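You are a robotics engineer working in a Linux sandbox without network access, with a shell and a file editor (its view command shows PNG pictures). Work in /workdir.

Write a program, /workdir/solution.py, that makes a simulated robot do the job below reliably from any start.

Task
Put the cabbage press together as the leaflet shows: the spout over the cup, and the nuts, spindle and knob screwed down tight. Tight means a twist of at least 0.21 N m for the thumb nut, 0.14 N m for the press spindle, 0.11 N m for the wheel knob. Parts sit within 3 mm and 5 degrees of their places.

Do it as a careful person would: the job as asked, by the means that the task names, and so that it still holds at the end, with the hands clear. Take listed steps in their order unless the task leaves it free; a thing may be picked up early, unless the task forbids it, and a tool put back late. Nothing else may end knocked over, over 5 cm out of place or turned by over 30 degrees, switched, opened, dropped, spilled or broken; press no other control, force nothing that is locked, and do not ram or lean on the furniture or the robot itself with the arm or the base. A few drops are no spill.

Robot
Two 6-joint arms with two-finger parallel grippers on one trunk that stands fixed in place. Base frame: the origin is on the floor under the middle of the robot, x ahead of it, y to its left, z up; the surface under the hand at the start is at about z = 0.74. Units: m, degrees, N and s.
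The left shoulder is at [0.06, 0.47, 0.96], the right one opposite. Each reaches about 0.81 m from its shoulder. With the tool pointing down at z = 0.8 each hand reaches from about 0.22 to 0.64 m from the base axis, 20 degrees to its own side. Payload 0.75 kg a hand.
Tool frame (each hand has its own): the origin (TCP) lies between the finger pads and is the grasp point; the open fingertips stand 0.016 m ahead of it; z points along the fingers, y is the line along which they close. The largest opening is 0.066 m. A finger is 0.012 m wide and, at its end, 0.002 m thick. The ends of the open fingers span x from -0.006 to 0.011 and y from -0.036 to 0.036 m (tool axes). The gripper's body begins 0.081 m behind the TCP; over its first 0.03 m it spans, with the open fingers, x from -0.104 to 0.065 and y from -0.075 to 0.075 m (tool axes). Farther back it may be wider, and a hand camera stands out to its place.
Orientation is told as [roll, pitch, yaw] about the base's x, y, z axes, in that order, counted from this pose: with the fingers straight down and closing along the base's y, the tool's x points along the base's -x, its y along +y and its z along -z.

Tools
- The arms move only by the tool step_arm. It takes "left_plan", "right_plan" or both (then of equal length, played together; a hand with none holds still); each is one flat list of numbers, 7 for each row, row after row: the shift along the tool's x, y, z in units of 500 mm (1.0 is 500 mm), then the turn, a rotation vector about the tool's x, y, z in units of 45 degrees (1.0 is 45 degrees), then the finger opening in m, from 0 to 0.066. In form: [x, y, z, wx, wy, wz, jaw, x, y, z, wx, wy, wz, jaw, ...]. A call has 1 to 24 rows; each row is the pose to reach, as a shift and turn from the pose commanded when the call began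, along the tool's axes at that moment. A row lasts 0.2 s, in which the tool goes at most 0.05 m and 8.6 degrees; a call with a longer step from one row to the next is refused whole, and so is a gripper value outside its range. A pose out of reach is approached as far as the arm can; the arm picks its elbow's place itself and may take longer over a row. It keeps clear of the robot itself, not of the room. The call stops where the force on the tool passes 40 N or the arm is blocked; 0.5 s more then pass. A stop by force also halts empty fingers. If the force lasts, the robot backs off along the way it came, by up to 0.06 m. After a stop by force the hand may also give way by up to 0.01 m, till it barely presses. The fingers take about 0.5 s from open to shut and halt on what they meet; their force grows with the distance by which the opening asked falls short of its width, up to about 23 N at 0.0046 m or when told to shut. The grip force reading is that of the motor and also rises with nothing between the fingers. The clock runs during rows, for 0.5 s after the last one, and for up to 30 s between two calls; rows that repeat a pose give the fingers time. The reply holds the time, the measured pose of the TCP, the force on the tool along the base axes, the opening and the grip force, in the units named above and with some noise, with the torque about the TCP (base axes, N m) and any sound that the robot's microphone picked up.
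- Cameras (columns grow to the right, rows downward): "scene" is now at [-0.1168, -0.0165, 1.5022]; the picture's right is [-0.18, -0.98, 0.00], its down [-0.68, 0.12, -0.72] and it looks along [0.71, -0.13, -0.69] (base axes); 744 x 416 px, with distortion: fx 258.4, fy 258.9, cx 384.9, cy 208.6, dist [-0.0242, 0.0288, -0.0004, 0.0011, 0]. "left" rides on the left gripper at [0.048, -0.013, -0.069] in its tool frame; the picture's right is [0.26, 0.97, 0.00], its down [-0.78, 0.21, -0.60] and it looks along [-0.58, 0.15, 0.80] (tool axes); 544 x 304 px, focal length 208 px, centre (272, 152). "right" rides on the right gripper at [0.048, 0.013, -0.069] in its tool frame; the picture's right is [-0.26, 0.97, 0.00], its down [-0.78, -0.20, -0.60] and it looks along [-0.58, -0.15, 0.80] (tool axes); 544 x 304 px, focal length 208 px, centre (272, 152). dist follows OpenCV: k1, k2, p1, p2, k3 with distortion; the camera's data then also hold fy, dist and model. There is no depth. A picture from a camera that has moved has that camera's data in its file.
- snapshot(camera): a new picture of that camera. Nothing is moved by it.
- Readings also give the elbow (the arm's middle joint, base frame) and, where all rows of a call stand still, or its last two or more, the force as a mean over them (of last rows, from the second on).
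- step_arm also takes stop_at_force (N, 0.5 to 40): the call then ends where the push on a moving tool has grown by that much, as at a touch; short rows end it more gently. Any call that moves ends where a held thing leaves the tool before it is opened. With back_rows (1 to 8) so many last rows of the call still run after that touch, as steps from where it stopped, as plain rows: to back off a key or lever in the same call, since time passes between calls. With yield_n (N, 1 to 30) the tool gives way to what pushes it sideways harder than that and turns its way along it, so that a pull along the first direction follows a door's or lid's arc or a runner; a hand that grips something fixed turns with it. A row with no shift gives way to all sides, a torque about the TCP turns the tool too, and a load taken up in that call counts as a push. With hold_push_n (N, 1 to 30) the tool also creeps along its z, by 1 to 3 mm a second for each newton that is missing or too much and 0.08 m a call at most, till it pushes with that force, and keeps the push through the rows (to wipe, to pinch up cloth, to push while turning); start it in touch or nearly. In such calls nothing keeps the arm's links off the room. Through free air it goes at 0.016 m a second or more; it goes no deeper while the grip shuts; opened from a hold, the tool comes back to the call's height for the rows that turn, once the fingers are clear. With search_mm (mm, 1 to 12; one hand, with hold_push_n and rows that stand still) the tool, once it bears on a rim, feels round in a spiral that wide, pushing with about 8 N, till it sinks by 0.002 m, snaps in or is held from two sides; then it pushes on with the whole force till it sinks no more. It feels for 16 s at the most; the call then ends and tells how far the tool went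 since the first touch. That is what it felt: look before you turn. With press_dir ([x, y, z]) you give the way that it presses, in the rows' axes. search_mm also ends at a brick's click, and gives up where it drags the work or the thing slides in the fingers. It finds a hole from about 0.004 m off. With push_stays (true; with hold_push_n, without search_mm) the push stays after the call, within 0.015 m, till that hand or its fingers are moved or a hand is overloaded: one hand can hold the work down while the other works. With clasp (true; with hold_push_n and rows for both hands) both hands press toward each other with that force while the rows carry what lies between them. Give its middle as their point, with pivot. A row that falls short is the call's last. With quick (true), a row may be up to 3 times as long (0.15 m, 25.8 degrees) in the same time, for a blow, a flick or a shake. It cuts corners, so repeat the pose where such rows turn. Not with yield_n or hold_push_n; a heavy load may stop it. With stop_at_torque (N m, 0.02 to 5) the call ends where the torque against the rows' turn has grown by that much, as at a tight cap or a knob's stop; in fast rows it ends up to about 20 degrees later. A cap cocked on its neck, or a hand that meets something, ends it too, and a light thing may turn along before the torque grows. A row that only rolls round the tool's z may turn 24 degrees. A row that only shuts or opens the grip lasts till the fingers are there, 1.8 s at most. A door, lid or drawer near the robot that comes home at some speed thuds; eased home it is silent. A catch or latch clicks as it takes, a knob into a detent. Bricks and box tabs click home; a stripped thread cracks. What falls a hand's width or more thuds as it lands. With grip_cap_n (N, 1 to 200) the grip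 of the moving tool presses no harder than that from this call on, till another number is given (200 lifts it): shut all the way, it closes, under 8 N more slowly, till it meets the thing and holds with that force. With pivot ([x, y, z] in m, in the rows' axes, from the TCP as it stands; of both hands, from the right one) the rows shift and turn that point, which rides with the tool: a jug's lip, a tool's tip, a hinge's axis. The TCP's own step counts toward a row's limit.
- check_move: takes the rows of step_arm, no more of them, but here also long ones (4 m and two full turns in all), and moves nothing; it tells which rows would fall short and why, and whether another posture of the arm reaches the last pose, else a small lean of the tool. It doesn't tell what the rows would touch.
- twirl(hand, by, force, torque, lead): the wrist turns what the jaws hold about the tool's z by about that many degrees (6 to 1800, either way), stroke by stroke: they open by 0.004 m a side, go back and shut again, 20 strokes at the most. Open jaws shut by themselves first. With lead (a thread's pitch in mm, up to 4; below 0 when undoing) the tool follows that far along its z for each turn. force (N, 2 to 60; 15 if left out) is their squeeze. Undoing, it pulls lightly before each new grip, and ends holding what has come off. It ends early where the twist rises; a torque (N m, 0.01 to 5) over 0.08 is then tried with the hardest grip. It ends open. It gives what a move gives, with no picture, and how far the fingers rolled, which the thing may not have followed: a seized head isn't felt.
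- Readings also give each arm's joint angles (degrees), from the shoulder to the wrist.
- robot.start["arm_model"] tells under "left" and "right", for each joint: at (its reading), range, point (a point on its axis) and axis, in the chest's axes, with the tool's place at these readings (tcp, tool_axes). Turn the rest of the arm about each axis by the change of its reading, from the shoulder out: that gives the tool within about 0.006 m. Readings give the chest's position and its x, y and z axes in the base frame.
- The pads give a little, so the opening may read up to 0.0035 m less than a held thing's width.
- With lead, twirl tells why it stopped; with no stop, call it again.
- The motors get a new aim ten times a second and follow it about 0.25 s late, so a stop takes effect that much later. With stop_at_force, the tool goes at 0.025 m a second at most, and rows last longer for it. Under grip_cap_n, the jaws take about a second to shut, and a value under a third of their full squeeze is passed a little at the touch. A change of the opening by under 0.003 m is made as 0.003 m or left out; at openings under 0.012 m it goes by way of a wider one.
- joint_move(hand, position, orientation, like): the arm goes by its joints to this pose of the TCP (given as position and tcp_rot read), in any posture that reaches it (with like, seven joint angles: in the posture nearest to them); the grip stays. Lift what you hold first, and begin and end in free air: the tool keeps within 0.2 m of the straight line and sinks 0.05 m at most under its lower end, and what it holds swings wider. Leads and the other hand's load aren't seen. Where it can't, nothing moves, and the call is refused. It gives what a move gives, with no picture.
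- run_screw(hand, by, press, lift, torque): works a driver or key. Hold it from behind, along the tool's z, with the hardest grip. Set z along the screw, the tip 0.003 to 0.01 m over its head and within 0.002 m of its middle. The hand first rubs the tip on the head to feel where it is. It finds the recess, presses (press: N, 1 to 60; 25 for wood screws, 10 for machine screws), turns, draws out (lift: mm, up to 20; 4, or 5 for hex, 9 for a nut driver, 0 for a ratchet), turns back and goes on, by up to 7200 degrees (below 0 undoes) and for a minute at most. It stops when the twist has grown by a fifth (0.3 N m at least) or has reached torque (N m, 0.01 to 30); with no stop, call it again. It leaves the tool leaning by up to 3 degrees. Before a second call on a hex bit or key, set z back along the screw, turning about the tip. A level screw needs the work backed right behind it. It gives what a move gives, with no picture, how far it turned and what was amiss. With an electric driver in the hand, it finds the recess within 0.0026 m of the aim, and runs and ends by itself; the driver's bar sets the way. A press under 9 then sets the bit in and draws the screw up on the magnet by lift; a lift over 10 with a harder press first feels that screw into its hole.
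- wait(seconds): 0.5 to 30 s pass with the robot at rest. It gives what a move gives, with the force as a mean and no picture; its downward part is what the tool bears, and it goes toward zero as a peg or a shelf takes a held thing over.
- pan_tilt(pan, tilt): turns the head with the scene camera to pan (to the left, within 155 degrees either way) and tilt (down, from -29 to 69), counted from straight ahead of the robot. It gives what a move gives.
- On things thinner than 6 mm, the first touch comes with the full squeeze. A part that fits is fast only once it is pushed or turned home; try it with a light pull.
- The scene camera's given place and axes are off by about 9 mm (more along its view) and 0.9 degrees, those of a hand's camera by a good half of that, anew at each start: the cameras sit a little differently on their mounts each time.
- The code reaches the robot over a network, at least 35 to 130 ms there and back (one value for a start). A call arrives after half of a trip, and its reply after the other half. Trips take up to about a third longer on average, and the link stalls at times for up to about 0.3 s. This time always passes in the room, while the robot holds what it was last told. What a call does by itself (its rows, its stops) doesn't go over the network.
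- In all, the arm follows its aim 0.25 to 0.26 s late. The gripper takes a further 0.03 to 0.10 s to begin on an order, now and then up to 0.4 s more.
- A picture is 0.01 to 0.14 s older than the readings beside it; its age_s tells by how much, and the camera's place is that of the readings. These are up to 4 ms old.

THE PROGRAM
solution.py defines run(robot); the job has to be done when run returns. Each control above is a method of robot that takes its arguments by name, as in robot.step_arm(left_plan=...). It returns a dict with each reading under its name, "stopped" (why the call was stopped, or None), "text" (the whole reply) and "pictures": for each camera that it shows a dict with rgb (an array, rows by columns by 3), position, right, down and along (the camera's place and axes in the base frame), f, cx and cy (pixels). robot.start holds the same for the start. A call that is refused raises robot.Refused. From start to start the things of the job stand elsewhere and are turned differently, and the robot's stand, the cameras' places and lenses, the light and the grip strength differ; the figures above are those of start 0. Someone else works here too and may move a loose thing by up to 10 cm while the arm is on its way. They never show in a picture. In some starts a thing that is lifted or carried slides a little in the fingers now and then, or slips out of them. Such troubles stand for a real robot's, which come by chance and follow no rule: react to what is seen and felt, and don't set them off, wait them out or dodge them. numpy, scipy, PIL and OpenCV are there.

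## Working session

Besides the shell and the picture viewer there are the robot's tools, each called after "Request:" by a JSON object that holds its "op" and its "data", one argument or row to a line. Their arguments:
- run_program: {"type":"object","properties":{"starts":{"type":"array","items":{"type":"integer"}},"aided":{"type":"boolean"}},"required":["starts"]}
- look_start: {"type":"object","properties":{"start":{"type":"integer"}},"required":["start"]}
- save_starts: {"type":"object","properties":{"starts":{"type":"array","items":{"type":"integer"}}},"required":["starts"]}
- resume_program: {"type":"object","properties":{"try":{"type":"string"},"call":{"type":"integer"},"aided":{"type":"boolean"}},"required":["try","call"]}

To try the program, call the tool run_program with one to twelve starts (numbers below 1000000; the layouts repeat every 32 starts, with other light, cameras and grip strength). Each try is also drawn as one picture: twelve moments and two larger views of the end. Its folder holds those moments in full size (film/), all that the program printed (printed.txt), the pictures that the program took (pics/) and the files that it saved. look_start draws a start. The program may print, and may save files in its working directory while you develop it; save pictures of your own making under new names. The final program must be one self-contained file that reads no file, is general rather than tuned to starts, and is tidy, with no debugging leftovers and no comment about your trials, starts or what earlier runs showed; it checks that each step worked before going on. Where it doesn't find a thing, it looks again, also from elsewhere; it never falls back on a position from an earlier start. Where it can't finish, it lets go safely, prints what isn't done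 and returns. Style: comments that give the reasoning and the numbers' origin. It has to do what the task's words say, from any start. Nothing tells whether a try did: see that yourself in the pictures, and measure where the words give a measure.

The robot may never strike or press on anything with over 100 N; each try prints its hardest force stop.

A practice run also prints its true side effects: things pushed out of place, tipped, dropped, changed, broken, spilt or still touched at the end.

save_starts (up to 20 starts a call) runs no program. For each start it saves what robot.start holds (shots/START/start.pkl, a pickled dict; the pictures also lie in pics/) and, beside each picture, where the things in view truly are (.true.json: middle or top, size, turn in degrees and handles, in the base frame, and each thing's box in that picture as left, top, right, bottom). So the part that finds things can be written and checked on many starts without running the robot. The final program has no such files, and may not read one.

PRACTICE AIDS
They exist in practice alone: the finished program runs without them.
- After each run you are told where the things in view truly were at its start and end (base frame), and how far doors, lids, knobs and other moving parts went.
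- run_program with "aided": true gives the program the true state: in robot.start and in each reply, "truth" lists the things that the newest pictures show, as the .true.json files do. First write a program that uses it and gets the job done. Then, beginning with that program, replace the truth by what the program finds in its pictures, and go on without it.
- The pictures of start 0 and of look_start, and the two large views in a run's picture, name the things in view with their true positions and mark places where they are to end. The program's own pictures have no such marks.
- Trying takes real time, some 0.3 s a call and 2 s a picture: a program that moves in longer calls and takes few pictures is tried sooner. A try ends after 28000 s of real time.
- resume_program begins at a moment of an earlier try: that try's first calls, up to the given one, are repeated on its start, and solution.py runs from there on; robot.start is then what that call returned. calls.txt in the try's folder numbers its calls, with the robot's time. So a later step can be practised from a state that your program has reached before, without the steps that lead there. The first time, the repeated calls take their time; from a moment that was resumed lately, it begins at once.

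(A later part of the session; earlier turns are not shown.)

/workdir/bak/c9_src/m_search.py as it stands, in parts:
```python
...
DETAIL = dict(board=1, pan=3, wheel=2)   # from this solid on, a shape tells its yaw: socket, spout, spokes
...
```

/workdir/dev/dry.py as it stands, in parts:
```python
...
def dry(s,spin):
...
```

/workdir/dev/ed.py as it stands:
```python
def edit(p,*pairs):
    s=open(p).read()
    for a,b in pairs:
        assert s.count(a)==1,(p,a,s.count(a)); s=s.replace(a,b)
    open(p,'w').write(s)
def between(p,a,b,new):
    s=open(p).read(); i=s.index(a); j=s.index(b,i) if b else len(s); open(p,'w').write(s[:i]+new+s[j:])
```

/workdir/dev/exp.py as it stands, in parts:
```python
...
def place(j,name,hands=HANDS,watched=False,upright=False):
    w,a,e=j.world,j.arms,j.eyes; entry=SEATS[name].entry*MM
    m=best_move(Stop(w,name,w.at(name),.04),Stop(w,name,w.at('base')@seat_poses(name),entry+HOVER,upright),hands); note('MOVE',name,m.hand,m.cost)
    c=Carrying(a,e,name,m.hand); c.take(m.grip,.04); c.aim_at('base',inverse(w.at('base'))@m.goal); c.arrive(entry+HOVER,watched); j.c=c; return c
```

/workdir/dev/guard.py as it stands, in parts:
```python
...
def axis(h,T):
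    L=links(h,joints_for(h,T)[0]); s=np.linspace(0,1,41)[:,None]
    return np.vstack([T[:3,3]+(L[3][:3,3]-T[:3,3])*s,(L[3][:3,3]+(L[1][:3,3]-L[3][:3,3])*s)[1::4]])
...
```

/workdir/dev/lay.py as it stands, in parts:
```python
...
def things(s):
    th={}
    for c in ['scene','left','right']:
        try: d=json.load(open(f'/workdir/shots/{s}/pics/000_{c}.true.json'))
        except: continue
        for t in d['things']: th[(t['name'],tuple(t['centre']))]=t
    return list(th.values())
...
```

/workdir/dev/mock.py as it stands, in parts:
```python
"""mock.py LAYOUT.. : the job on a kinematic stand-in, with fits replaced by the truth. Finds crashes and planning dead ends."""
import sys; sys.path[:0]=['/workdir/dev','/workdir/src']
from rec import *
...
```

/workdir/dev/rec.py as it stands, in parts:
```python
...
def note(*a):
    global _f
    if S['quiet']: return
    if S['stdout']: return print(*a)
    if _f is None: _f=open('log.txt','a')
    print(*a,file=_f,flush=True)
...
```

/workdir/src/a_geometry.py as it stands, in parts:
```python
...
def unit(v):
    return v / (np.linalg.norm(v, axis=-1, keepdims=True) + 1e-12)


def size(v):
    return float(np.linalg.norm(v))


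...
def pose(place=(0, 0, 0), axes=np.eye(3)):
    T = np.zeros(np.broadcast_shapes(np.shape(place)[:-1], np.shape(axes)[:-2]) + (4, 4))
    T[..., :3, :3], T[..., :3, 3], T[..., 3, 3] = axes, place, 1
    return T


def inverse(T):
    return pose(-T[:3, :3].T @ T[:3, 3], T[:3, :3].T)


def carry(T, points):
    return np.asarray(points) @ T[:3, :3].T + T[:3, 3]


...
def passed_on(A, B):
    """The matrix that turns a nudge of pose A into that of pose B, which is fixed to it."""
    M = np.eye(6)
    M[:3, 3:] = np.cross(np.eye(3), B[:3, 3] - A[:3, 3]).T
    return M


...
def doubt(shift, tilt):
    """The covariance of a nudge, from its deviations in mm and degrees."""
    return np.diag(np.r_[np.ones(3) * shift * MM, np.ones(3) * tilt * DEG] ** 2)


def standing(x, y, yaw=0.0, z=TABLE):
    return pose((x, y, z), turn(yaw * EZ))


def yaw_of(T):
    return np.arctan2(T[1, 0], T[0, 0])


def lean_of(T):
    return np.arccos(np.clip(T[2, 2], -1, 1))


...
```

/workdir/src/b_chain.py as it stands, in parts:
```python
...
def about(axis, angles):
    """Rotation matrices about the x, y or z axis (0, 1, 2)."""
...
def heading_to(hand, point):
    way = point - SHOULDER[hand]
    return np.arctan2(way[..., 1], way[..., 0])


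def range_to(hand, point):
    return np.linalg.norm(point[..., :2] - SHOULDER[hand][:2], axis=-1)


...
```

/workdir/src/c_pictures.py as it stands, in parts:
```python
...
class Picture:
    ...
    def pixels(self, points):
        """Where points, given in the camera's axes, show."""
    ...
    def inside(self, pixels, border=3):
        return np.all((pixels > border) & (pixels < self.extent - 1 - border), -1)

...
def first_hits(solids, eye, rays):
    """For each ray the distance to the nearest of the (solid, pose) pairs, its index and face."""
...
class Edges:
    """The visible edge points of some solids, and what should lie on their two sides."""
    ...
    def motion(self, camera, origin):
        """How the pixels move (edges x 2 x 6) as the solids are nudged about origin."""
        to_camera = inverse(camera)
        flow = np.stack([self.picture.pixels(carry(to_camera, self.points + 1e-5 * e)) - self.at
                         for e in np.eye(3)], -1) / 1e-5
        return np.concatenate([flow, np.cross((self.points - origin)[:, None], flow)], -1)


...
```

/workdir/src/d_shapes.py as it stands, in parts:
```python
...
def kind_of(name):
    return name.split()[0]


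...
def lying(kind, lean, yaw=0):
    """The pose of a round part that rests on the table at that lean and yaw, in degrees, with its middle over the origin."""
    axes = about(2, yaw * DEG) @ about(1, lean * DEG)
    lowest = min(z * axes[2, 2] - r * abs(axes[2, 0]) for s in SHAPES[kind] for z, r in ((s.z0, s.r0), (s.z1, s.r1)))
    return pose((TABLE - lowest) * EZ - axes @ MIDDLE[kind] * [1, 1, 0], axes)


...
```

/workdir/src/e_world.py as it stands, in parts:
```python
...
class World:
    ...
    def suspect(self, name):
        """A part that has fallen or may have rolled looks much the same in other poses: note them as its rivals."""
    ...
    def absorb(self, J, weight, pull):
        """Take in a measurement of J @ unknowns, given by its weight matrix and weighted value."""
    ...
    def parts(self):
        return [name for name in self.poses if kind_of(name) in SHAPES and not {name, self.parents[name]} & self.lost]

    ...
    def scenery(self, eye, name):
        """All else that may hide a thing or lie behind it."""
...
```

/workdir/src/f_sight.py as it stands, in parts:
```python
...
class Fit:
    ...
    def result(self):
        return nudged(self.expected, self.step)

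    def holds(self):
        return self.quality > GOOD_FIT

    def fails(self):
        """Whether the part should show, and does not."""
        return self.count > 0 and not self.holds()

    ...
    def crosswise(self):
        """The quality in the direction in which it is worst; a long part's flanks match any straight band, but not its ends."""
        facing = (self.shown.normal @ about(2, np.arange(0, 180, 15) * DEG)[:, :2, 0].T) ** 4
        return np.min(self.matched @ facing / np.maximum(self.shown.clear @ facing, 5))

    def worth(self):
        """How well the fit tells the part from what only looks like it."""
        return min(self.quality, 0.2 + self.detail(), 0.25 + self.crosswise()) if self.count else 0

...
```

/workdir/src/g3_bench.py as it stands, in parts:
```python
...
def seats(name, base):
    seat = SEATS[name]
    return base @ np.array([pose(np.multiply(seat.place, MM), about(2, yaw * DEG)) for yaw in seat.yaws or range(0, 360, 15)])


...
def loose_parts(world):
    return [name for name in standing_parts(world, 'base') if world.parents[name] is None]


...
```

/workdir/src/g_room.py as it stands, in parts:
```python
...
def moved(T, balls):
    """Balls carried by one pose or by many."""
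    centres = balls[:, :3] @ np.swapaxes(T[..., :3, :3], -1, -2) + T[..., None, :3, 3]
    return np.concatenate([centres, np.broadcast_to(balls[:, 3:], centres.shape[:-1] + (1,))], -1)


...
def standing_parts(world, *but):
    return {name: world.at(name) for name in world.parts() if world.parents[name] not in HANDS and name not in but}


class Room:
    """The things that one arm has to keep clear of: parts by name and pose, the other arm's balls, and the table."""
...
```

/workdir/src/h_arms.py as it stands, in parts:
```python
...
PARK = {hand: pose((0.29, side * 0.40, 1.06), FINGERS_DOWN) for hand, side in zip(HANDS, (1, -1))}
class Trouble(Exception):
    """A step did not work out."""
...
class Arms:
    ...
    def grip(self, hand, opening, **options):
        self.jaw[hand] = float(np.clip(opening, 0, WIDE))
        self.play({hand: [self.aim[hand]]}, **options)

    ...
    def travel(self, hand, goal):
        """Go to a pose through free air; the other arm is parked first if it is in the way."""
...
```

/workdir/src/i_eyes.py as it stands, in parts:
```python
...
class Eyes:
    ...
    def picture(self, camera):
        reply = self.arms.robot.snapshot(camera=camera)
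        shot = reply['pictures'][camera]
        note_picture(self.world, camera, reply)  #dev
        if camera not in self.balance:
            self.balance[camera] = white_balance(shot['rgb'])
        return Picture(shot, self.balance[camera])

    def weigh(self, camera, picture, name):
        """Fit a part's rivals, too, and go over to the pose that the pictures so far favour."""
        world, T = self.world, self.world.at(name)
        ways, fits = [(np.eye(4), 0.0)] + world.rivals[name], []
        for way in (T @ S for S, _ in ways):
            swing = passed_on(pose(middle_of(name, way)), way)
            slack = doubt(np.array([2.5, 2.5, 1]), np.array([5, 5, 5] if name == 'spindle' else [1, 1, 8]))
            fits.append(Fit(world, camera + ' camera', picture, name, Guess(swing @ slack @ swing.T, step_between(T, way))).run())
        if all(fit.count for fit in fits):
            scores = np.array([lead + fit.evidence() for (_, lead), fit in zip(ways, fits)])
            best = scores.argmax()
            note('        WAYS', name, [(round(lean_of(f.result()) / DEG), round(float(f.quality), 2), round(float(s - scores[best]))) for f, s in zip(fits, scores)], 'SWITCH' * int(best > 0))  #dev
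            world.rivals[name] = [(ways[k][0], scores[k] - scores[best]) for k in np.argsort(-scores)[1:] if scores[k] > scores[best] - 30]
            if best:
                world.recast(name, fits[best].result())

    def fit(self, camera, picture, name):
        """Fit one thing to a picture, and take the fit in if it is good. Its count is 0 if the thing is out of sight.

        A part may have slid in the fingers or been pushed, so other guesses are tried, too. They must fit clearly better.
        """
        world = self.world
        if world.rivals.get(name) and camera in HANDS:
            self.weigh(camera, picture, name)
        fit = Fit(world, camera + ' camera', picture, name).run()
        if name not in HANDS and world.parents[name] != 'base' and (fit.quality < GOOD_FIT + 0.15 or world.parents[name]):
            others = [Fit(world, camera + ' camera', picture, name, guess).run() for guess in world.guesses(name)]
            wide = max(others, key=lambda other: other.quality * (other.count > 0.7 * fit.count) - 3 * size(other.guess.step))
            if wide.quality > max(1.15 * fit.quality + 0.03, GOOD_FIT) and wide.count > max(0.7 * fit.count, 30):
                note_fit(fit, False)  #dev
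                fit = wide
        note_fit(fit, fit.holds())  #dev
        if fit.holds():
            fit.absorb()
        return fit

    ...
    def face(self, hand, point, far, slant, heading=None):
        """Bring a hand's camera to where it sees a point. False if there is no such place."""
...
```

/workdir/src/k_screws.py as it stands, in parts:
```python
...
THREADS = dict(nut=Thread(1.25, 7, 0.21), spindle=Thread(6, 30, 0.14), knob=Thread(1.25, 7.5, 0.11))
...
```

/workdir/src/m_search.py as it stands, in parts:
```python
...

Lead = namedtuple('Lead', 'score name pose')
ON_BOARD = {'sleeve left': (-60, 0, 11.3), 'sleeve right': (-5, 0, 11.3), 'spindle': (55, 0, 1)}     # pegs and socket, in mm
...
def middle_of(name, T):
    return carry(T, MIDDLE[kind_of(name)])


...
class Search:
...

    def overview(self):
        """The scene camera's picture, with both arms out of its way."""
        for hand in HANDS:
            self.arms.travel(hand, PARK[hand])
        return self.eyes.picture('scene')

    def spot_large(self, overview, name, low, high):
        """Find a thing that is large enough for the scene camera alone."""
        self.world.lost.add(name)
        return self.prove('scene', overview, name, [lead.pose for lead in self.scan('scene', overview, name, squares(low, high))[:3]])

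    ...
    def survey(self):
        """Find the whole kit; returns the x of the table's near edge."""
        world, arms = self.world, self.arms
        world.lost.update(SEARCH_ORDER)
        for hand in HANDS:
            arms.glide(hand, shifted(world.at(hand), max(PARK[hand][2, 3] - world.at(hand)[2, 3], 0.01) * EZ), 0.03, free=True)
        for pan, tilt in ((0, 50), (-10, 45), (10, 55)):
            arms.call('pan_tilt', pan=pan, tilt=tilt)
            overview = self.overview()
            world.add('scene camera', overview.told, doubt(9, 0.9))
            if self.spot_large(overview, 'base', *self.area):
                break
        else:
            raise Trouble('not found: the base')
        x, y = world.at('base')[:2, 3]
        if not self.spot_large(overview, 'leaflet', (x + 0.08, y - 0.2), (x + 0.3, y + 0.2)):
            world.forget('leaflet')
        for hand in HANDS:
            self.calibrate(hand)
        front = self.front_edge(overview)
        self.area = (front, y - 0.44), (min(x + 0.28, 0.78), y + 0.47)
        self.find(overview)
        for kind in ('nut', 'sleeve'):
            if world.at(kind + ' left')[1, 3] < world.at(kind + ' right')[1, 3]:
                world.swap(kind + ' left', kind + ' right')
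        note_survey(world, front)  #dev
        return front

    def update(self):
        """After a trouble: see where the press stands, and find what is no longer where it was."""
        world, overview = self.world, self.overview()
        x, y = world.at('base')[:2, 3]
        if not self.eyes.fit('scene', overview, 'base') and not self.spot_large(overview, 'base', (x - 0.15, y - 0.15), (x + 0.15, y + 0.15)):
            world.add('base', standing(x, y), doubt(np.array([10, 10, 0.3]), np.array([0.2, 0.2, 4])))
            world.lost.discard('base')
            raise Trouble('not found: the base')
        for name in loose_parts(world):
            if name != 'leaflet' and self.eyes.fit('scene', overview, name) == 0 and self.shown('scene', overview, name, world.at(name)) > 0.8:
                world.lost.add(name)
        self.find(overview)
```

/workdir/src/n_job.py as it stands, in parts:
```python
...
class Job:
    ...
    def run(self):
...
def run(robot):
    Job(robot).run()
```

```bash
cd /workdir; cat > /tmp/e2.py <<'E'
import sys; sys.path[:0]=['/workdir/dev']
from ed import *
import os; os.chdir('/workdir/src')
between('m_search.py','Lead = namedtuple','    def overview(self):',r'''Lead = namedtuple('Lead', 'score name pose')         # one with no name is just a place to look at
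ON_BOARD = {'sleeve left': (-60, 0, 11.3), 'sleeve right': (-5, 0, 11.3), 'spindle': (55, 0, 1)}     # pegs and socket, in mm
# Large things first: what they cover is then ruled out for the small ones.
SEARCH_ORDER = ('board', 'basket', 'pan', 'beam', 'plunger', 'wheel', 'sleeve left', 'sleeve right',
                'cup', 'knob', 'spindle', 'nut left', 'nut right')
BRASS = ('spindle', 'nut left', 'nut right')         # from afar these look alike
CELL = 0.1                               # within a square this wide a part looks the same but for a shift
SURE_FIT, FAIR_FIT = 0.62, 0.48          # a near view of a part mostly fits better than the first, a look-alike worse
MOST_LOOKS = 80


def rests(kind, tumbled):
    """The poses over the origin in which a part may lie, as far as they look different: a list for each way of lying."""
    yaws = dict(base=range(-30, 31, 10), leaflet=range(-12, 13, 4), beam=range(0, 180, 10), board=range(0, 360, 10))
    upright = [standing(0, 0, yaw * DEG) for yaw in yaws.get(kind, [0])]
    if kind not in ON_SIDE or kind in SQUAT and not tumbled:
        return [upright]
    yaws = dict(spindle=range(0, 360, 20), sleeve=range(0, 180, 10))
    sideways = [lying(kind, ON_SIDE[kind], yaw) for yaw in yaws.get(kind, range(0, 180, 30))]
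    if not tumbled:                      # as the kit is laid out, the sleeves are on their pegs
        return [sideways] * (kind == 'spindle')
    return [upright, sideways] + [[lying(kind, 180)]] * (kind in SQUAT)


def spot_of(name, T):
    """The middle of a part's axis."""
    return carry(T, MIDDLE[kind_of(name)] * EZ)


def squares(low, high):
    return [(x, y, 0) for x in np.arange(low[0], high[0], CELL) + CELL / 2 for y in np.arange(low[1], high[1], CELL) + CELL / 2]


class Search:
    def __init__(self, arms, eyes):
        self.arms, self.eyes, self.world = arms, eyes, arms.world
        self.area = (0.25, -0.3), (0.75, 0.4)            # at first, all that both arms might reach
        self.tumbled, self.bar = False, FAIR_FIT         # whether parts may lie anyhow; the fit that a find needs
        self.last, self.visited = {}, []                 # where each lost part was; the points looked at
        self.unsure = {}                 # for each part that only one picture has shown: that line of sight, and the looks since

    def niches(self, name):
        """The poses of a part on the board's pegs or in its socket and, if it was lost there, along its guide in the press."""
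        world, kind = self.world, kind_of(name)
        poses = [world.at('board') @ pose(np.multiply(place, MM)) for part, place in ON_BOARD.items()
                 if kind_of(part) == kind and 'board' not in world.lost]
        if name in self.last and name in SEATS:
            seat, deepest = seats(name, world.at('base'))[0], THREADS[kind].length if kind in THREADS else 0
            if size((seat - self.last[name])[:2, 3]) < 0.05:
                poses += [shifted(seat, height * MM * EZ) for height in np.arange(-deepest, SEATS[name].entry + 1, 8)]
        return poses

    def in_niche(self, name, T):
        return lean_of(T) < 20 * DEG and any(size((T - niche)[:3, 3]) < 0.01 for niche in self.niches(name))

    def clash(self, name, T, alike=False):
        """The share of a part at that pose that lies in known things; with alike, in those that could be taken for it."""
        others = {other: P for other, P in standing_parts(self.world, name).items()
                  if not alike or kind_of(other) == kind_of(name) or {name, other} <= {*BRASS}}
        skin = moved(T, SKIN[kind_of(name)] * [1, 1, 1, 0])
        return np.mean(Room(self.world, None, others, floor=False).gaps(skin[:, None]) < 1 * MM)

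    def vacant(self, name, T):
        """Whether a part at that pose is within the kit's area, or near where it was, and in no other thing's place."""
        spot, (low, high) = spot_of(name, T)[:2], self.area
        within = (spot > low).all() and (spot < high).all() or name in ('base', 'leaflet')
        moved_off = name in self.last and spot[0] > low[0] and size(spot - self.last[name][:2, 3]) < 0.13
        return (within or moved_off) and self.clash(name, T, self.in_niche(name, T)) < 0.16

    def may_perch(self, name):
        return name == 'spindle' or self.tumbled and name in SEATS

    def plausible(self, name, T):
        """Whether a part could be at that pose, or on top of what is there."""
        return self.vacant(name, T) or self.may_perch(name) and self.clash(name, T, True) < 0.3 and self.vacant(name, shifted(T, 0.02 * EZ))

    def propped(self, camera, name, T):
        """The lowest pose that looks the same to a camera and is free of other things: lifted toward it, or at one side."""
        if not self.may_perch(name) or self.in_niche(name, T):
            return T
        skin, room = SKIN[kind_of(name)], Room(self.world, None, standing_parts(self.world, name), floor=False)
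        skin, middle = skin[::1 + len(skin) // 150], spot_of(name, T)
        arms, ray = carry(T, skin[:, :3]) - middle, self.world.at(camera + ' camera')[:3, 3] - middle
        ways = about(2, np.arange(0, 360, 30) * DEG) @ (T[:3, 1] * [1, 1, 0])
        slopes = [0 * EZ] + [share * way / -(arms @ way).min() for way in ways for share in (0.5, 1)] * (kind_of(name) not in SQUAT)
        for lift in np.outer(np.arange(0, 0.033, 0.004), ray / ray[2]):
            turns = [Rotation.align_vectors(arms + np.outer(arms @ slope, lift), arms)[0].as_matrix() for slope in slopes]
            poses = pose(middle + lift, np.array(turns)) @ shifted(T, -middle)
            gaps = room.gaps(moved(poses, skin))
            if gaps.max() > -3 * MM:
                return poses[gaps.argmax()] if lift.any() else T
        return T

    def shown(self, camera, picture, name, T):
        """The share of a part at that pose that is in the picture and not hidden by other things."""
        eye, skin = self.world.at(camera + ' camera'), SKIN[kind_of(name)]
        points = carry(T, skin[::1 + len(skin) // 60, :3])
        depth = first_hits(self.world.scenery(camera + ' camera', name), eye[:3, 3], unit(points - eye[:3, 3]))[0]
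        free = depth > np.linalg.norm(points - eye[:3, 3], axis=1) - 0.012
        return np.mean(free & picture.inside(picture.pixels(carry(inverse(eye), points))))

    def sight(self, camera, name):
        return spot_of(name, self.world.at(name)) - self.world.at(camera + ' camera')[:3, 3]

    def scan(self, camera, picture, name, poses, spots, width=CELL):
        """Where the picture looks most like a part in one of these poses, within squares round some spots: leads, the best first."""
        world, eye, leads, distinct = self.world, self.world.at(camera + ' camera'), [], []
        fingers, coarse = world.solids(camera) if camera in HANDS else (), BOUND[kind_of(name)] > 0.08 and len(poses) > 1
        for spot in spots:
            # Edges are blurred by as much as the steps between the trial poses move them.
            pixel = size(eye[:3, 3] - spot - TABLE * EZ) / picture.focal[0]
            blur = 2 ** int(np.clip(np.rint(np.log2((7 if coarse else 3.5) * MM / pixel)), 0, 2))
            steps = np.arange(-width / 2, width / 2, pixel * (0.8 * blur + 0.4))
            shifts = np.stack(np.meshgrid(steps, steps, 0), -1).reshape(-1, 3)
            for T in (shifted(T, spot) for T in poses):
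                edges = Edges(picture, eye, world.solids(name, T), fingers, 3 * blur)
                if len(edges) >= 8:
                    at = edges.at + np.einsum('eij,tj->tei', edges.motion(eye, T[:3, 3])[..., :3], shifts)
                    colours = edges.colours(at) ** 0.7
                    likely = np.flatnonzero(colours > max(0.5 * colours.max(), 0.1))
                    scores = colours[likely] * edges.support(at[likely], blur) * min(1, len(edges) / 15)
                    leads += [Lead(scores[k], name, shifted(T, shifts[likely[k]])) for k in np.argsort(-scores)[:10] if scores[k] > 0.1]
        for lead in sorted(leads, key=lambda lead: -lead.score):
            if len(distinct) < 25 and all(np.abs(lead.pose - other.pose)[:3].max(0) @ (0, 0, 0.02, 1) > 0.02
                                          or lead.pose[:3, 1] @ other.pose[:3, 1] < -0.5 for other in distinct):
                distinct.append(lead)
        # The edges of known things feign parts, so leads that lie on them count for less.
        leads = [lead._replace(score=lead.score * (1 if self.vacant(name, lead.pose) else 0.75))
                 for lead in distinct if self.plausible(name, lead.pose)]
        return sorted(leads, key=lambda lead: -lead.score)

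    def spun(self, camera, picture, name, T):
        """A round part's pose with the yaw at which its spout or spokes show best."""
        def support(T):
            solids, first = self.world.solids(name, T), DETAIL[name]
            edges = Edges(picture, self.world.at(camera + ' camera'), solids[first:], solids[:first], 2)
            return edges.support(edges.at, 1) * len(edges) / (len(edges) + 8) if len(edges) else 0
        return max((T @ pose(axes=about(2, yaw * DEG)) for yaw in np.arange(0, 360 if name == 'pan' else 120, 2)), key=support)

    def prove(self, camera, picture, name, poses):
        """Fit a part from each of these poses; if the best fit is good, the part is taken to be there."""
        world, trials = self.world, []

        def fit_from(T, askew):
            swing, yaw = passed_on(pose(spot_of(name, T)), T), 8 if lean_of(T) > 20 * DEG else 4
            slack = doubt(np.array([4, 4, 3]), 7) if askew else doubt(np.array([4, 4, 0.3]), np.array([0.2, 0.2, yaw]))
            world.add(name, T, swing @ slack @ swing.T)
            return Fit(world, camera + ' camera', picture, name).run()

        for flat in poses:
            T = self.propped(camera, name, flat)
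            askew = T is not flat or (name == 'spindle' if lean_of(T) > 20 * DEG else T[2, 3] > TABLE + 0.012)
            fit = fit_from(T, askew)
            if fit.count and name in ('pan', 'wheel'):
                fit = fit_from(self.spun(camera, picture, name, fit.result()), askew)
            if fit.count >= 28 and fit.colours() > 0.12 and self.vacant(name, fit.result()):
                trials.append((fit, askew))
                note(f'        prove {name}: q={fit.quality:.2f} d={fit.worth():.2f} c={fit.colours():.2f} n={fit.count}', middle_of(name, fit.result()), round(yaw_of(fit.result()) / DEG), 'lean', round(lean_of(fit.result()) / DEG), 'x', round(float(fit.crosswise()), 2), 'askew' * bool(askew))  #dev
        fit, askew = max(trials, key=lambda trial: trial[0].worth(), default=(None, False))
        if fit is None or fit.worth() < (self.bar if camera in HANDS else FAIR_FIT):
            return False
        fit_from(fit.expected, askew)
        fit.absorb()
        world.lost.discard(name)
        if camera in HANDS:
            self.unsure[name] = [unit(self.sight(camera, name))]
            if self.may_perch(name):
                world.suspect(name)
                self.eyes.weigh(camera, picture, name)
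        return True

    def leads(self, camera, picture, name):
        """The best leads to a part in one picture."""
        eye, (low, high), best = inverse(self.world.at(camera + ' camera')), self.area, []
        if name in self.last:            # it may have rolled or been pushed out of the kit's area
            low, high = np.minimum(low, (low[0], self.last[name][1, 3] - 0.1)), np.maximum(high, self.last[name][:2, 3] + 0.1)
        spots = [spot for spot in squares(low, high) if picture.inside(picture.pixels(carry(eye, spot + TABLE * EZ)), -15)]
        for poses in rests(kind_of(name), self.tumbled):
            leads = (lead for lead in self.scan(camera, picture, name, poses, spots) if self.shown(camera, picture, name, lead.pose) > 0.25)
            best += islice(leads, 3 if name in BRASS or self.tumbled else 2)
        return sorted(best, key=lambda lead: -lead.score)[:5]

    def follow(self, camera, picture, lead):
        """Search the picture closely round a lead."""
        spot = spot_of(lead.name, lead.pose) * [1, 1, 0]
        for name in BRASS if lead.name in BRASS else [lead.name]:
            if name in self.world.lost:
                width = 0.08 if name == 'beam' else 0.06 if self.may_perch(name) else 0.04
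                scans = (self.scan(camera, picture, name, poses, [spot], width) for poses in rests(kind_of(name), self.tumbled))
                self.prove(camera, picture, name, [near.pose for scan in scans for near in scan[:3]])

    def visits_to(self, point):
        return sum(size((point - other)[:2]) < 0.025 for other in self.visited)

    def visit(self, point, far=0.26, side=None):
        """A near picture of a point, by the hand that gets there best: (hand, picture), or None.

        Unless a side is given, the first look at a point is from above and later ones are from anywhere.
        """
        slant, aside = self.world.random.uniform((20, -80), (45, 80)) if self.visits_to(point) else (15, None)
        slant, aside = (35, 50 * side) if side else (slant, aside)
        self.visited.append(point)
        for hand in sorted(HANDS, key=lambda hand: range_to(hand, point)):
            if self.eyes.face(hand, point, far, slant * DEG, aside and heading_to(hand, point) + aside * DEG):
                return hand, self.eyes.picture(hand)
        return None

    def confirm(self, camera, picture, wanted=None):
        """Fit the known parts. One that was seen only once is sure when a near view from another side shows it as well."""
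        for name in standing_parts(self.world, 'leaflet'):
            fit, sight = self.eyes.fit(camera, picture, name), self.sight(camera, name)
            if name in self.unsure and (name == wanted or unit(sight) @ self.unsure[name][0] < np.cos(20 * DEG)):
                if fit.count >= 28 and fit.worth() > FAIR_FIT - 0.04 and self.vacant(name, self.world.at(name)):
                    note('   SURE', name, round(float(fit.worth()), 2), fit.count)  #dev
                    del self.unsure[name]

    def second_look(self):
        """Look at a part that was seen only once, from the other side; after three looks in vain it is lost again."""
        name, looks = next(iter(self.unsure.items()))
        point = spot_of(name, self.world.at(name))
        heading = min((point - SHOULDER[hand] for hand in HANDS), key=size)
        side = np.copysign(1, np.cross(looks[0], heading)[2]) * (1, -1, 0.01)[len(looks) - 1]
        looks.append(side)
        view = self.visit(point, 0.2, side)
        if view:
            self.confirm(*view, name)
        if name in self.unsure and len(looks) > 3:
            note('   REFUTED', name)  #dev
            del self.unsure[name]
            self.world.lost.add(name)
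        return view

    def clues(self, overview):
        """Batches of leads, each worked out when those before have run dry."""
        def from_scene():
            return [lead for name in SEARCH_ORDER if name in lost for lead in self.leads('scene', overview, name)]

        def places(poses):
            return [Lead(1, None, T) for T in poses]

        lost, (low, high), self.bar = self.world.lost, self.area, SURE_FIT
        yield places(standing(*T[:2, 3]) for name, T in self.last.items() if name in lost)
        yield from_scene()
        for _ in range(2):
            for name in SEARCH_ORDER:
                if name in lost:
                    yield places(shifted(T, MIDDLE[kind_of(name)] * EZ) for T in self.niches(name)[::-2][:2])
        self.bar = FAIR_FIT
        yield from_scene()
        if not self.tumbled:
            self.tumbled = True
            yield from_scene()
        grid = [standing(x, y) for x in np.linspace(low[0] + 0.08, high[0] - 0.08, 3) for y in np.linspace(low[1] + 0.08, high[1] - 0.08, 5)]
        yield 2 * places(sorted(grid, key=lambda T: min((size((T - P)[:2, 3]) for P in self.last.values()), default=0)))

    def comb(self, camera, picture, due):
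        """Look for the lost parts in a near picture, at their leads, in their niches and all over; returns new leads."""
        lost, fresh = self.world.lost, []
        for lead in due:
            if lead.name in lost and self.plausible(lead.name, lead.pose) and (lead is due[0] or self.shown(camera, picture, *lead[1:]) > 0.9):
                self.follow(camera, picture, lead)
        for name in (name for name in SEARCH_ORDER if name in lost):
            self.prove(camera, picture, name, [T for T in self.niches(name) if self.vacant(name, T) and self.shown(camera, picture, name, T) > 0.4])
        for name in SEARCH_ORDER:
            if name in lost and (len(lost) < 3 or all(lead.name != name for lead in due[1:])):
                for lead in self.leads(camera, picture, name)[:3]:
                    if lead.score > 0.25 and name in lost:
                        self.follow(camera, picture, lead)
                        fresh.append(lead)
        return fresh

    def find(self, overview):
        """Find all lost parts: by the leads, and when those run out by looking over the table square by square."""
        world, leads, batches = self.world, [], self.clues(overview)
        self.last = {name: self.last.get(name, world.at(name)) for name in world.lost if name in world.poses}
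        self.visited, self.unsure = [], {}
        while world.lost or self.unsure:
            due = [lead for lead in leads if lead.name in world.lost and self.visits_to(spot_of(*lead[1:])) < 2 and self.plausible(*lead[1:])]
            due += [lead for lead in leads if lead.name is None and world.lost]
            note('LEADS', [(lead.name, round(float(lead.score), 2), *lead.pose[:2, 3].round(2).tolist()) for lead in due[:12]], world.lost, list(self.unsure))  #dev
            batch = [] if due or self.unsure else next(batches, None)
            if batch is None or len(self.visited) > MOST_LOOKS:
                missing = ', the '.join(sorted(world.lost | set(self.unsure)))
                world.lost.update(name for name in loose_parts(world) if name != 'leaflet')          # one may have been taken for another
                raise Trouble(f'not found: the {missing}')
            view, leads = None, [lead for lead in leads if not due or lead is not due[0]] + batch
            if due:
                view = self.visit(spot_of(*due[0][1:]) if due[0].name else due[0].pose[:3, 3])
                if view:
                    self.confirm(*view)
            elif self.unsure:
                view = self.second_look()
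            if view:
                leads += self.comb(*view, due)
        self.last, self.tumbled = {}, True

''')
edit('m_search.py',
("""        return self.prove('scene', overview, name, [lead.pose for lead in self.scan('scene', overview, name, squares(low, high))[:3]])""",
"""        leads = self.scan('scene', overview, name, rests(name, False)[0], squares(low, high))
        return self.prove('scene', overview, name, [lead.pose for lead in leads[:3]])"""),
("if not self.eyes.fit('scene', overview, 'base') and not self.spot_large","if not self.eyes.fit('scene', overview, 'base').holds() and not self.spot_large"),
("self.eyes.fit('scene', overview, name) == 0 and","self.eyes.fit('scene', overview, name).fails() and"),
("""        for hand in HANDS:
            self.arms.travel(hand, PARK[hand])
        return self.eyes.picture('scene')""","""        for hand in HANDS:
            self.arms.travel(hand, PARK[hand])
            self.arms.grip(hand, WIDE)   # shut fingers would hide the middle of the hand's pictures
        return self.eyes.picture('scene')"""),
("""        world.lost.update(SEARCH_ORDER)
""","""        world.lost.update(SEARCH_ORDER)
        self.tumbled = False
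"""))
edit('i_eyes.py',("""        if world.rivals.get(name) and camera in HANDS:
            self.weigh(camera, picture, name)
""","""        if camera in HANDS and name not in HANDS:
            self.weigh(camera, picture, name)
"""),
("""        ways, fits = [(np.eye(4), 0.0)] + world.rivals[name], []
        for way in (T @ S for S, _ in ways):""","""        if not world.rivals[name]:
            return
        ways, fits = [(np.eye(4), 0.0)] + world.rivals[name], []
        for way in (T @ S for S, _ in ways):"""))
E
python3 /tmp/e2.py; cat dev/mock.py | head -70
```

```text
"""mock.py LAYOUT.. : the job on a kinematic stand-in, with fits replaced by the truth. Finds crashes and planning dead ends."""
import sys; sys.path[:0]=['/workdir/dev','/workdir/src']
from rec import *
import n_job,i_eyes,m_search
from n_job import *
import dry,lay,traceback,json
class Refused(Exception): pass
def layout(s,w):
    f=f'/workdir/dev/layouts/{s%32}.pkl'
    if os.path.exists(f):
        P,front=pickle.load(open(f,'rb'))
        for n,T in P.items(): w.add(n,T,doubt(1,1))
        return front
    dry.fill(w,dry.merged(lay.things(s)),spin=np.random.default_rng(s).uniform(0,6.28)); b=w.at('base')[:3,3]; w.add('leaflet',standing(b[0]+.165,b[1]),doubt(1,1)); return b[0]-.25
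class Robot:
    Refused=Refused
    def __init__(s,n):
        s.start=pickle.load(open(f'/workdir/shots/{n%32}/start.pkl','rb')); w=World(s.start); s.front=layout(n,w); s.T={k:w.at(k) for k in w.parts()}
        s.q={h:w.joints[h].copy() for h in HANDS}; s.cmd={h:tool_at(h,s.q[h]+sag(h,s.q[h],0)) for h in HANDS}; s.open=dict.fromkeys(HANDS,.066); s.held=dict.fromkeys(HANDS); s.on=set(); s.t=0; s.M=dict.fromkeys(HANDS,0.); s.wind={}; s.worst=(1,''); s.events=[]
    def reading(s,stopped=None):
        r=dict(time_s=round(s.t,1),stopped=stopped,text=stopped or '')
        for h in HANDS:
            T=tool_at(h,s.q[h]); r[h+'_position']=T[:3,3]; r[h+'_tcp_rot']=Rotation.from_matrix(T[:3,:3]@FINGERS_DOWN).as_euler('xyz',degrees=True)
            r.update({h+'_ft_force':[0,0,0],h+'_moment':[0,0,s.M[h]],h+'_gripper_width':s.open[h],h+'_gripper_force':33 if s.held[h] else 0,h+'_joint angles':[0]*7})
        return r
    def seat(s,n): return s.T['base']@pose(np.multiply(SEATS[n].place,MM))
    def go(s,h,T):
        c,sp=joints_for(h,T); q=s.q[h]; A=tool_at(h,q)
        if joints_for(h,T)[0][4]<5*DEG: print('wrist straight')
        n=s.held[h][0] if s.held[h] else None
        for _ in range(3):
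            g=sag(h,q,WEIGHT.get(kind_of(n or 'x'),0)); f=FRICTION+LOADED_FRICTION*abs(g); q=np.clip(s.q[h],c-g-f,c-g+f)
        d=q[5]-s.q[h][5]; s.q[h]=q; B=tool_at(h,q)
        if n and n!='base':
            if n in s.on and kind_of(n) in THREADS:
                th=THREADS[kind_of(n)]; z=s.T[n][2,3]-d/2/np.pi*th.pitch*MM; lo=s.seat(n)[2,3]-th.length*MM
                s.wind[n]=s.wind.get(n,0)+max(lo-z,0)/MM/th.pitch*360; s.T[n][2,3]=max(z,lo); s.M[h]=.14+min(.45,.026*s.wind[n])
            else:
                s.T[n]=B@s.held[h][1]; near=size((s.T[n]-s.seat(n))[:2,3])<6*MM; lo=s.seat(n)[2,3] if near else resting(n,s.T[n])[2,3]-(0.004 if n=='spindle' else 0)
                if s.T[n][2,3]<lo and B[2,3]<A[2,3]+1e-4:
                    B=shifted(B,(lo-s.T[n][2,3])*EZ); s.q[h]=joints_for(h,B)[0]; s.T[n]=B@s.held[h][1]
    def jaw(s,h,j):
        T=tool_at(h,s.q[h])
        if s.held[h] and j>s.open[h]:
            n=s.held[h][0]; s.held[h]=None
            if n!='base' and n not in s.on:
                if size((s.T[n]-s.seat(n))[:2,3])<3*MM: s.T[n]=pose(s.seat(n)[:3,3],about(2,yaw_of(s.T[n]))); s.on.add(n)
                else: s.T[n]=pose((*s.T[n][:2,3],0),about(2,yaw_of(s.T[n]) if n!='spindle' else np.arctan2(s.T[n][1,2],s.T[n][0,2])))@resting(n,s.T[n])
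        if not s.held[h]:
            if j<s.open[h]:
                ys=np.linspace(-s.open[h]/2,s.open[h]/2,133)
                for z in (.008,.011):
                  for x in (0,.002,-.002):
                    P=carry(T,np.c_[0*ys+x,ys,0*ys+z])
                    for n,U in s.T.items():
                        if s.held[h]: break
                        ins=np.min([so.distance(carry(inverse(U@so.frame),P)) for so in SHAPES[kind_of(n)]],0)<0
                        if n=='base': ins=np.min([so.distance(carry(inverse(U@so.frame),carry(T,np.c_[0*ys+x,ys,0*ys+z-.006]))) for so in SHAPES['base']],0)<0
                        if ins.any() and np.ptp(ys[ins])>j:
                            post=abs(carry(inverse(s.T['base']),T[:3,3])[2]-.07)<.04 and (n=='base' or 'sleeve' in n and n in s.on)
                            s.open[h]=np.ptp(ys[ins])+.0003; s.held[h]=('base',T[:3,3]-post_of(h,s.T['base'])) if post else (n,inverse(T)@U)
                            if n in s.on and kind_of(n) not in THREADS and not post: s.on.remove(n)
            if not s.held[h]: s.open[h]=j
    def step_arm(s,left_plan=None,right_plan=None,**o):
        plans={h:np.reshape(p,(-1,7)) for h,p in (('left',left_plan),('right',right_plan)) if p is not None}; c0=dict(s.cmd); s.t+=.7
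        for h,p in plans.items():
            assert len(p)<=24; Ts=[np.eye(4)]+[pose(r[:3]*.5,turn(r[3:6]*45*DEG)) for r in p]
            for A,B in zip(Ts,Ts[1:]):
                d=step_between(A,B)
                if size(d[:3])>.0501 or size(d[3:])>(24 if size(d[:3])<.001 else 8.61)*DEG: raise Refused(f'row too long {d}')
```

```bash
cd /workdir; wc -l src/*.py dev/*.py; cat solution.py; cat dev/ed.py
```

```text
   215 src/a_geometry.py
    84 src/b_chain.py
   206 src/c_pictures.py
   107 src/d_shapes.py
   178 src/e_world.py
    97 src/f_sight.py
   159 src/g2_plans.py
   302 src/g3_bench.py
    64 src/g_room.py
   265 src/h_arms.py
    92 src/i_eyes.py
   227 src/j_skills.py
   113 src/k_screws.py
   390 src/m_search.py
   183 src/n_job.py
    10 dev/aimerr.py
    61 dev/ba.py
    20 dev/bench.py
    16 dev/calw.py
    26 dev/col.py
    54 dev/det.py
    14 dev/det2.py
    43 dev/dry.py
    27 dev/dry2.py
     7 dev/ed.py
    12 dev/err.py
    38 dev/err2.py
   106 dev/exp.py
    41 dev/fing.py
    17 dev/fing2.py
    15 dev/flip.py
    29 dev/fric.py
    49 dev/geo.py
    20 dev/guard.py
    25 dev/haul.py
    17 dev/haul2.py
    18 dev/inhand.py
    16 dev/lag.py
    14 dev/lags.py
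    20 dev/lay.py
   122 dev/mock.py
    11 dev/mont.py
    52 dev/proto.py
    20 dev/prv.py
    48 dev/rec.py
    32 dev/sag.py
    31 dev/shape.py
    22 dev/show.py
    14 dev/showfit.py
    17 dev/stick.py
     9 dev/stick2.py
     3 dev/stub.py
    29 dev/sum.py
    10 dev/t1.py
    43 dev/t2.py
    15 dev/t3.py
    15 dev/t4.py
    16 dev/t5.py
     5 dev/t6.py
    16 dev/top.py
    14 dev/tr.py
    41 dev/turn.py
    12 dev/vac.py
    17 dev/why.py
    65 dev/xl.py
     9 dev/zoom.py
  4085 total
import sys; sys.path[:0]=['/workdir/dev','/workdir/src']
from rec import *
from n_job import *
def edit(p,*pairs):
    s=open(p).read()
    for a,b in pairs:
        assert s.count(a)==1,(p,a,s.count(a)); s=s.replace(a,b)
    open(p,'w').write(s)
def between(p,a,b,new):
    s=open(p).read(); i=s.index(a); j=s.index(b,i) if b else len(s); open(p,'w').write(s[:i]+new+s[j:])
```

```bash
cd /workdir; cat src/k_screws.py
```

```text
from j_skills import *

# ----------------------------------------------------------------------------
# Screwing down, by strokes of the wrist's roll with the fingers upright on the part's axis.
# ----------------------------------------------------------------------------

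# Pitch and length of each thread in mm, from the parts' descent, and the task's twist in N m.
Thread = namedtuple('Thread', 'pitch length tight')
THREADS = dict(nut=Thread(1.25, 7, 0.21), spindle=Thread(6, 30, 0.14), knob=Thread(1.25, 7.5, 0.11))
STROKE = 158 * DEG                       # to either side of the roll's middle


def upright(hand, point, roll=0.0):
    """The pose with the fingers straight down at a point and the wrist's roll at that angle."""
    return pose(point, aimed(heading_to(hand, point), 0, roll))


def rolled(T, angle, pitch=0.0):
    """The rows that roll the tool from a pose, 23.5 degrees at a time, and follow a thread."""
    count = int(np.ceil(abs(angle) / (23.5 * DEG)))
    return [T @ pose(EZ * pitch * MM * part / (2 * np.pi), about(2, part)) for part in angle * np.arange(1, count + 1) / count]


class Screwing:
    """One part being screwed down by one hand."""

    def __init__(self, arms, eyes, name):
        self.arms, self.eyes, self.world, self.name = arms, eyes, arms.world, name
        self.thread, self.hold = THREADS[kind_of(name)], HOLDS[kind_of(name)][0]
        self.seat = pose((SEATS[name].place - self.thread.length * EZ) * MM)
        self.hand = min(HANDS, key=lambda hand: range_to(hand, self.world.at(name)[:3, 3]))
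        self.width = self.hold.width * MM
        self.frictions = [0.14]          # what the roll reads while it turns freely, in N m
        self.wary = 0                    # short steps still to be made after a stop by torque

    def twist(self):
        return self.arms.reading[self.hand + '_moment'][2] - np.median(self.frictions)

    def roll(self):
        return self.world.joints[self.hand][5]

    def to_go(self):
        return (self.world.at(self.name) - self.world.at('base') @ self.seat)[2, 3]

    def grip_pose(self):
        """Over the thread's axis, with the wrist wound back and the fingertips clear of what the part comes down on."""
        place = (self.world.at('base') @ self.seat)[:3, 3] + EZ * max(self.to_go() + (self.hold.height + self.hold.ahead) * MM, 21 * MM)
        return upright(self.hand, place, self.world.offsets[self.hand][5] - STROKE)

    def turn_by(self, angle, press, **options):
        """Roll the wrist; True if the rising twist stopped it."""
        arms, hand, before = self.arms, self.hand, self.roll()
        start = arms.aim[hand] @ pose(press * EZ)
        stopped = arms.play({hand: [start] * (press > 0) + rolled(start, angle, self.thread.pitch)}, **options)
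        note('   ROLL', round(angle / DEG), 'at', round(self.roll() / DEG), 'M', arms.reading[hand + '_moment'][2], round(self.twist(), 2), (stopped or '')[:60])  #dev
        if stopped and 'torque' not in stopped:
            raise Trouble(f'turning the {self.name}: {stopped}')
        sunk = (self.roll() - before) / (2 * np.pi) * self.thread.pitch
        self.world.loosen(self.name, doubt(np.array([0, 0, 0.4 * sunk]), 0), -sunk * MM * np.eye(6)[2])
        return bool(stopped)

    def stroke(self):
        """Grip and turn as far as the wrist goes; True once the part is tight."""
        arms, hand = self.arms, self.hand
        wanted = 1.6 * self.thread.tight + 0.06      # friction grows with the load, and the reading scatters
        arms.settle(hand, self.grip_pose(), across=1.5 * MM, upward=2 * MM, tries=3)
        arms.grip(hand, 0)
        if abs(self.world.opening[hand] - self.width) > 4 * MM:
            raise Trouble(f'the grip on the {self.name} is {self.world.opening[hand] / MM:.0f} mm wide')
        press, twist, loaded = 2 * MM, 0, []     # a slight push keeps the part on its thread
        while self.roll() < STROKE - 2 * DEG:
            # A stop by torque may fail to come, and fingers that slip for long walk off the part. So the last
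            # millimetres go in short steps, as do those after such a stop, with a reading at rest after each.
            free, room = (self.to_go() / MM - 1.5) / self.thread.pitch * 2 * np.pi, STROKE - self.roll()
            if free > 30 * DEG and twist < 0.07 and self.wary <= 0:
                self.wary = 3 * self.turn_by(min(free, room), press, stop_at_torque=0.05)
                press = 0
                if self.wary:
                    continue
            else:
                step = 20 if twist < 0.07 and self.wary < 3 else np.clip((wanted - twist) / 0.02, 3, 8)
                self.turn_by(min(step * DEG, room), press)
                self.wary -= 1
            press, twist = 0, self.twist()
            if abs(twist) < 0.07:
                self.frictions.append(arms.reading[hand + '_moment'][2])
            loaded = loaded + [twist] if twist > 0.07 or loaded and max(loaded) > 0.2 else []
            if twist >= wanted:
                return True
            if len(loaded) >= 10 or loaded and twist < max(loaded) - 0.12:       # the fingers slip
                return max(loaded) >= self.thread.tight + 0.06
        return False

    def run(self):
        arms, world, hand = self.arms, self.world, self.hand
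        arms.travel(OTHER[hand], PARK[OTHER[hand]])          # the camera's bracket sweeps a wide circle
        arms.jaw[hand] = self.width + 17 * MM
        arms.travel(hand, shifted(self.grip_pose(), 0.03 * EZ))
        for _ in range(int(self.thread.length / self.thread.pitch * np.pi / STROKE) + 5):
            self.eyes.look(hand, 'base', 'beam', self.name)
            note('   LEFT', self.name, round(self.to_go() / MM, 1)); truth_of(kind_of(self.name))  #dev
            tight = self.stroke()
            arms.grip(hand, self.width + 17 * MM)
            arms.regain_aim(hand)
            if tight:
                break
            back = -STROKE - self.roll()
            over = arms.straight(hand, self.grip_pose() @ pose(axes=about(2, -back)), 0.02)
            if arms.play({hand: over + rolled(over[-1], back)}):
                raise Trouble(f'the {hand} wrist was stopped while it wound back')
        arms.glide(hand, shifted(world.at(hand), 0.04 * EZ), free=True)
        if not tight:
            raise Trouble(f'the {self.name} did not get tight')
```

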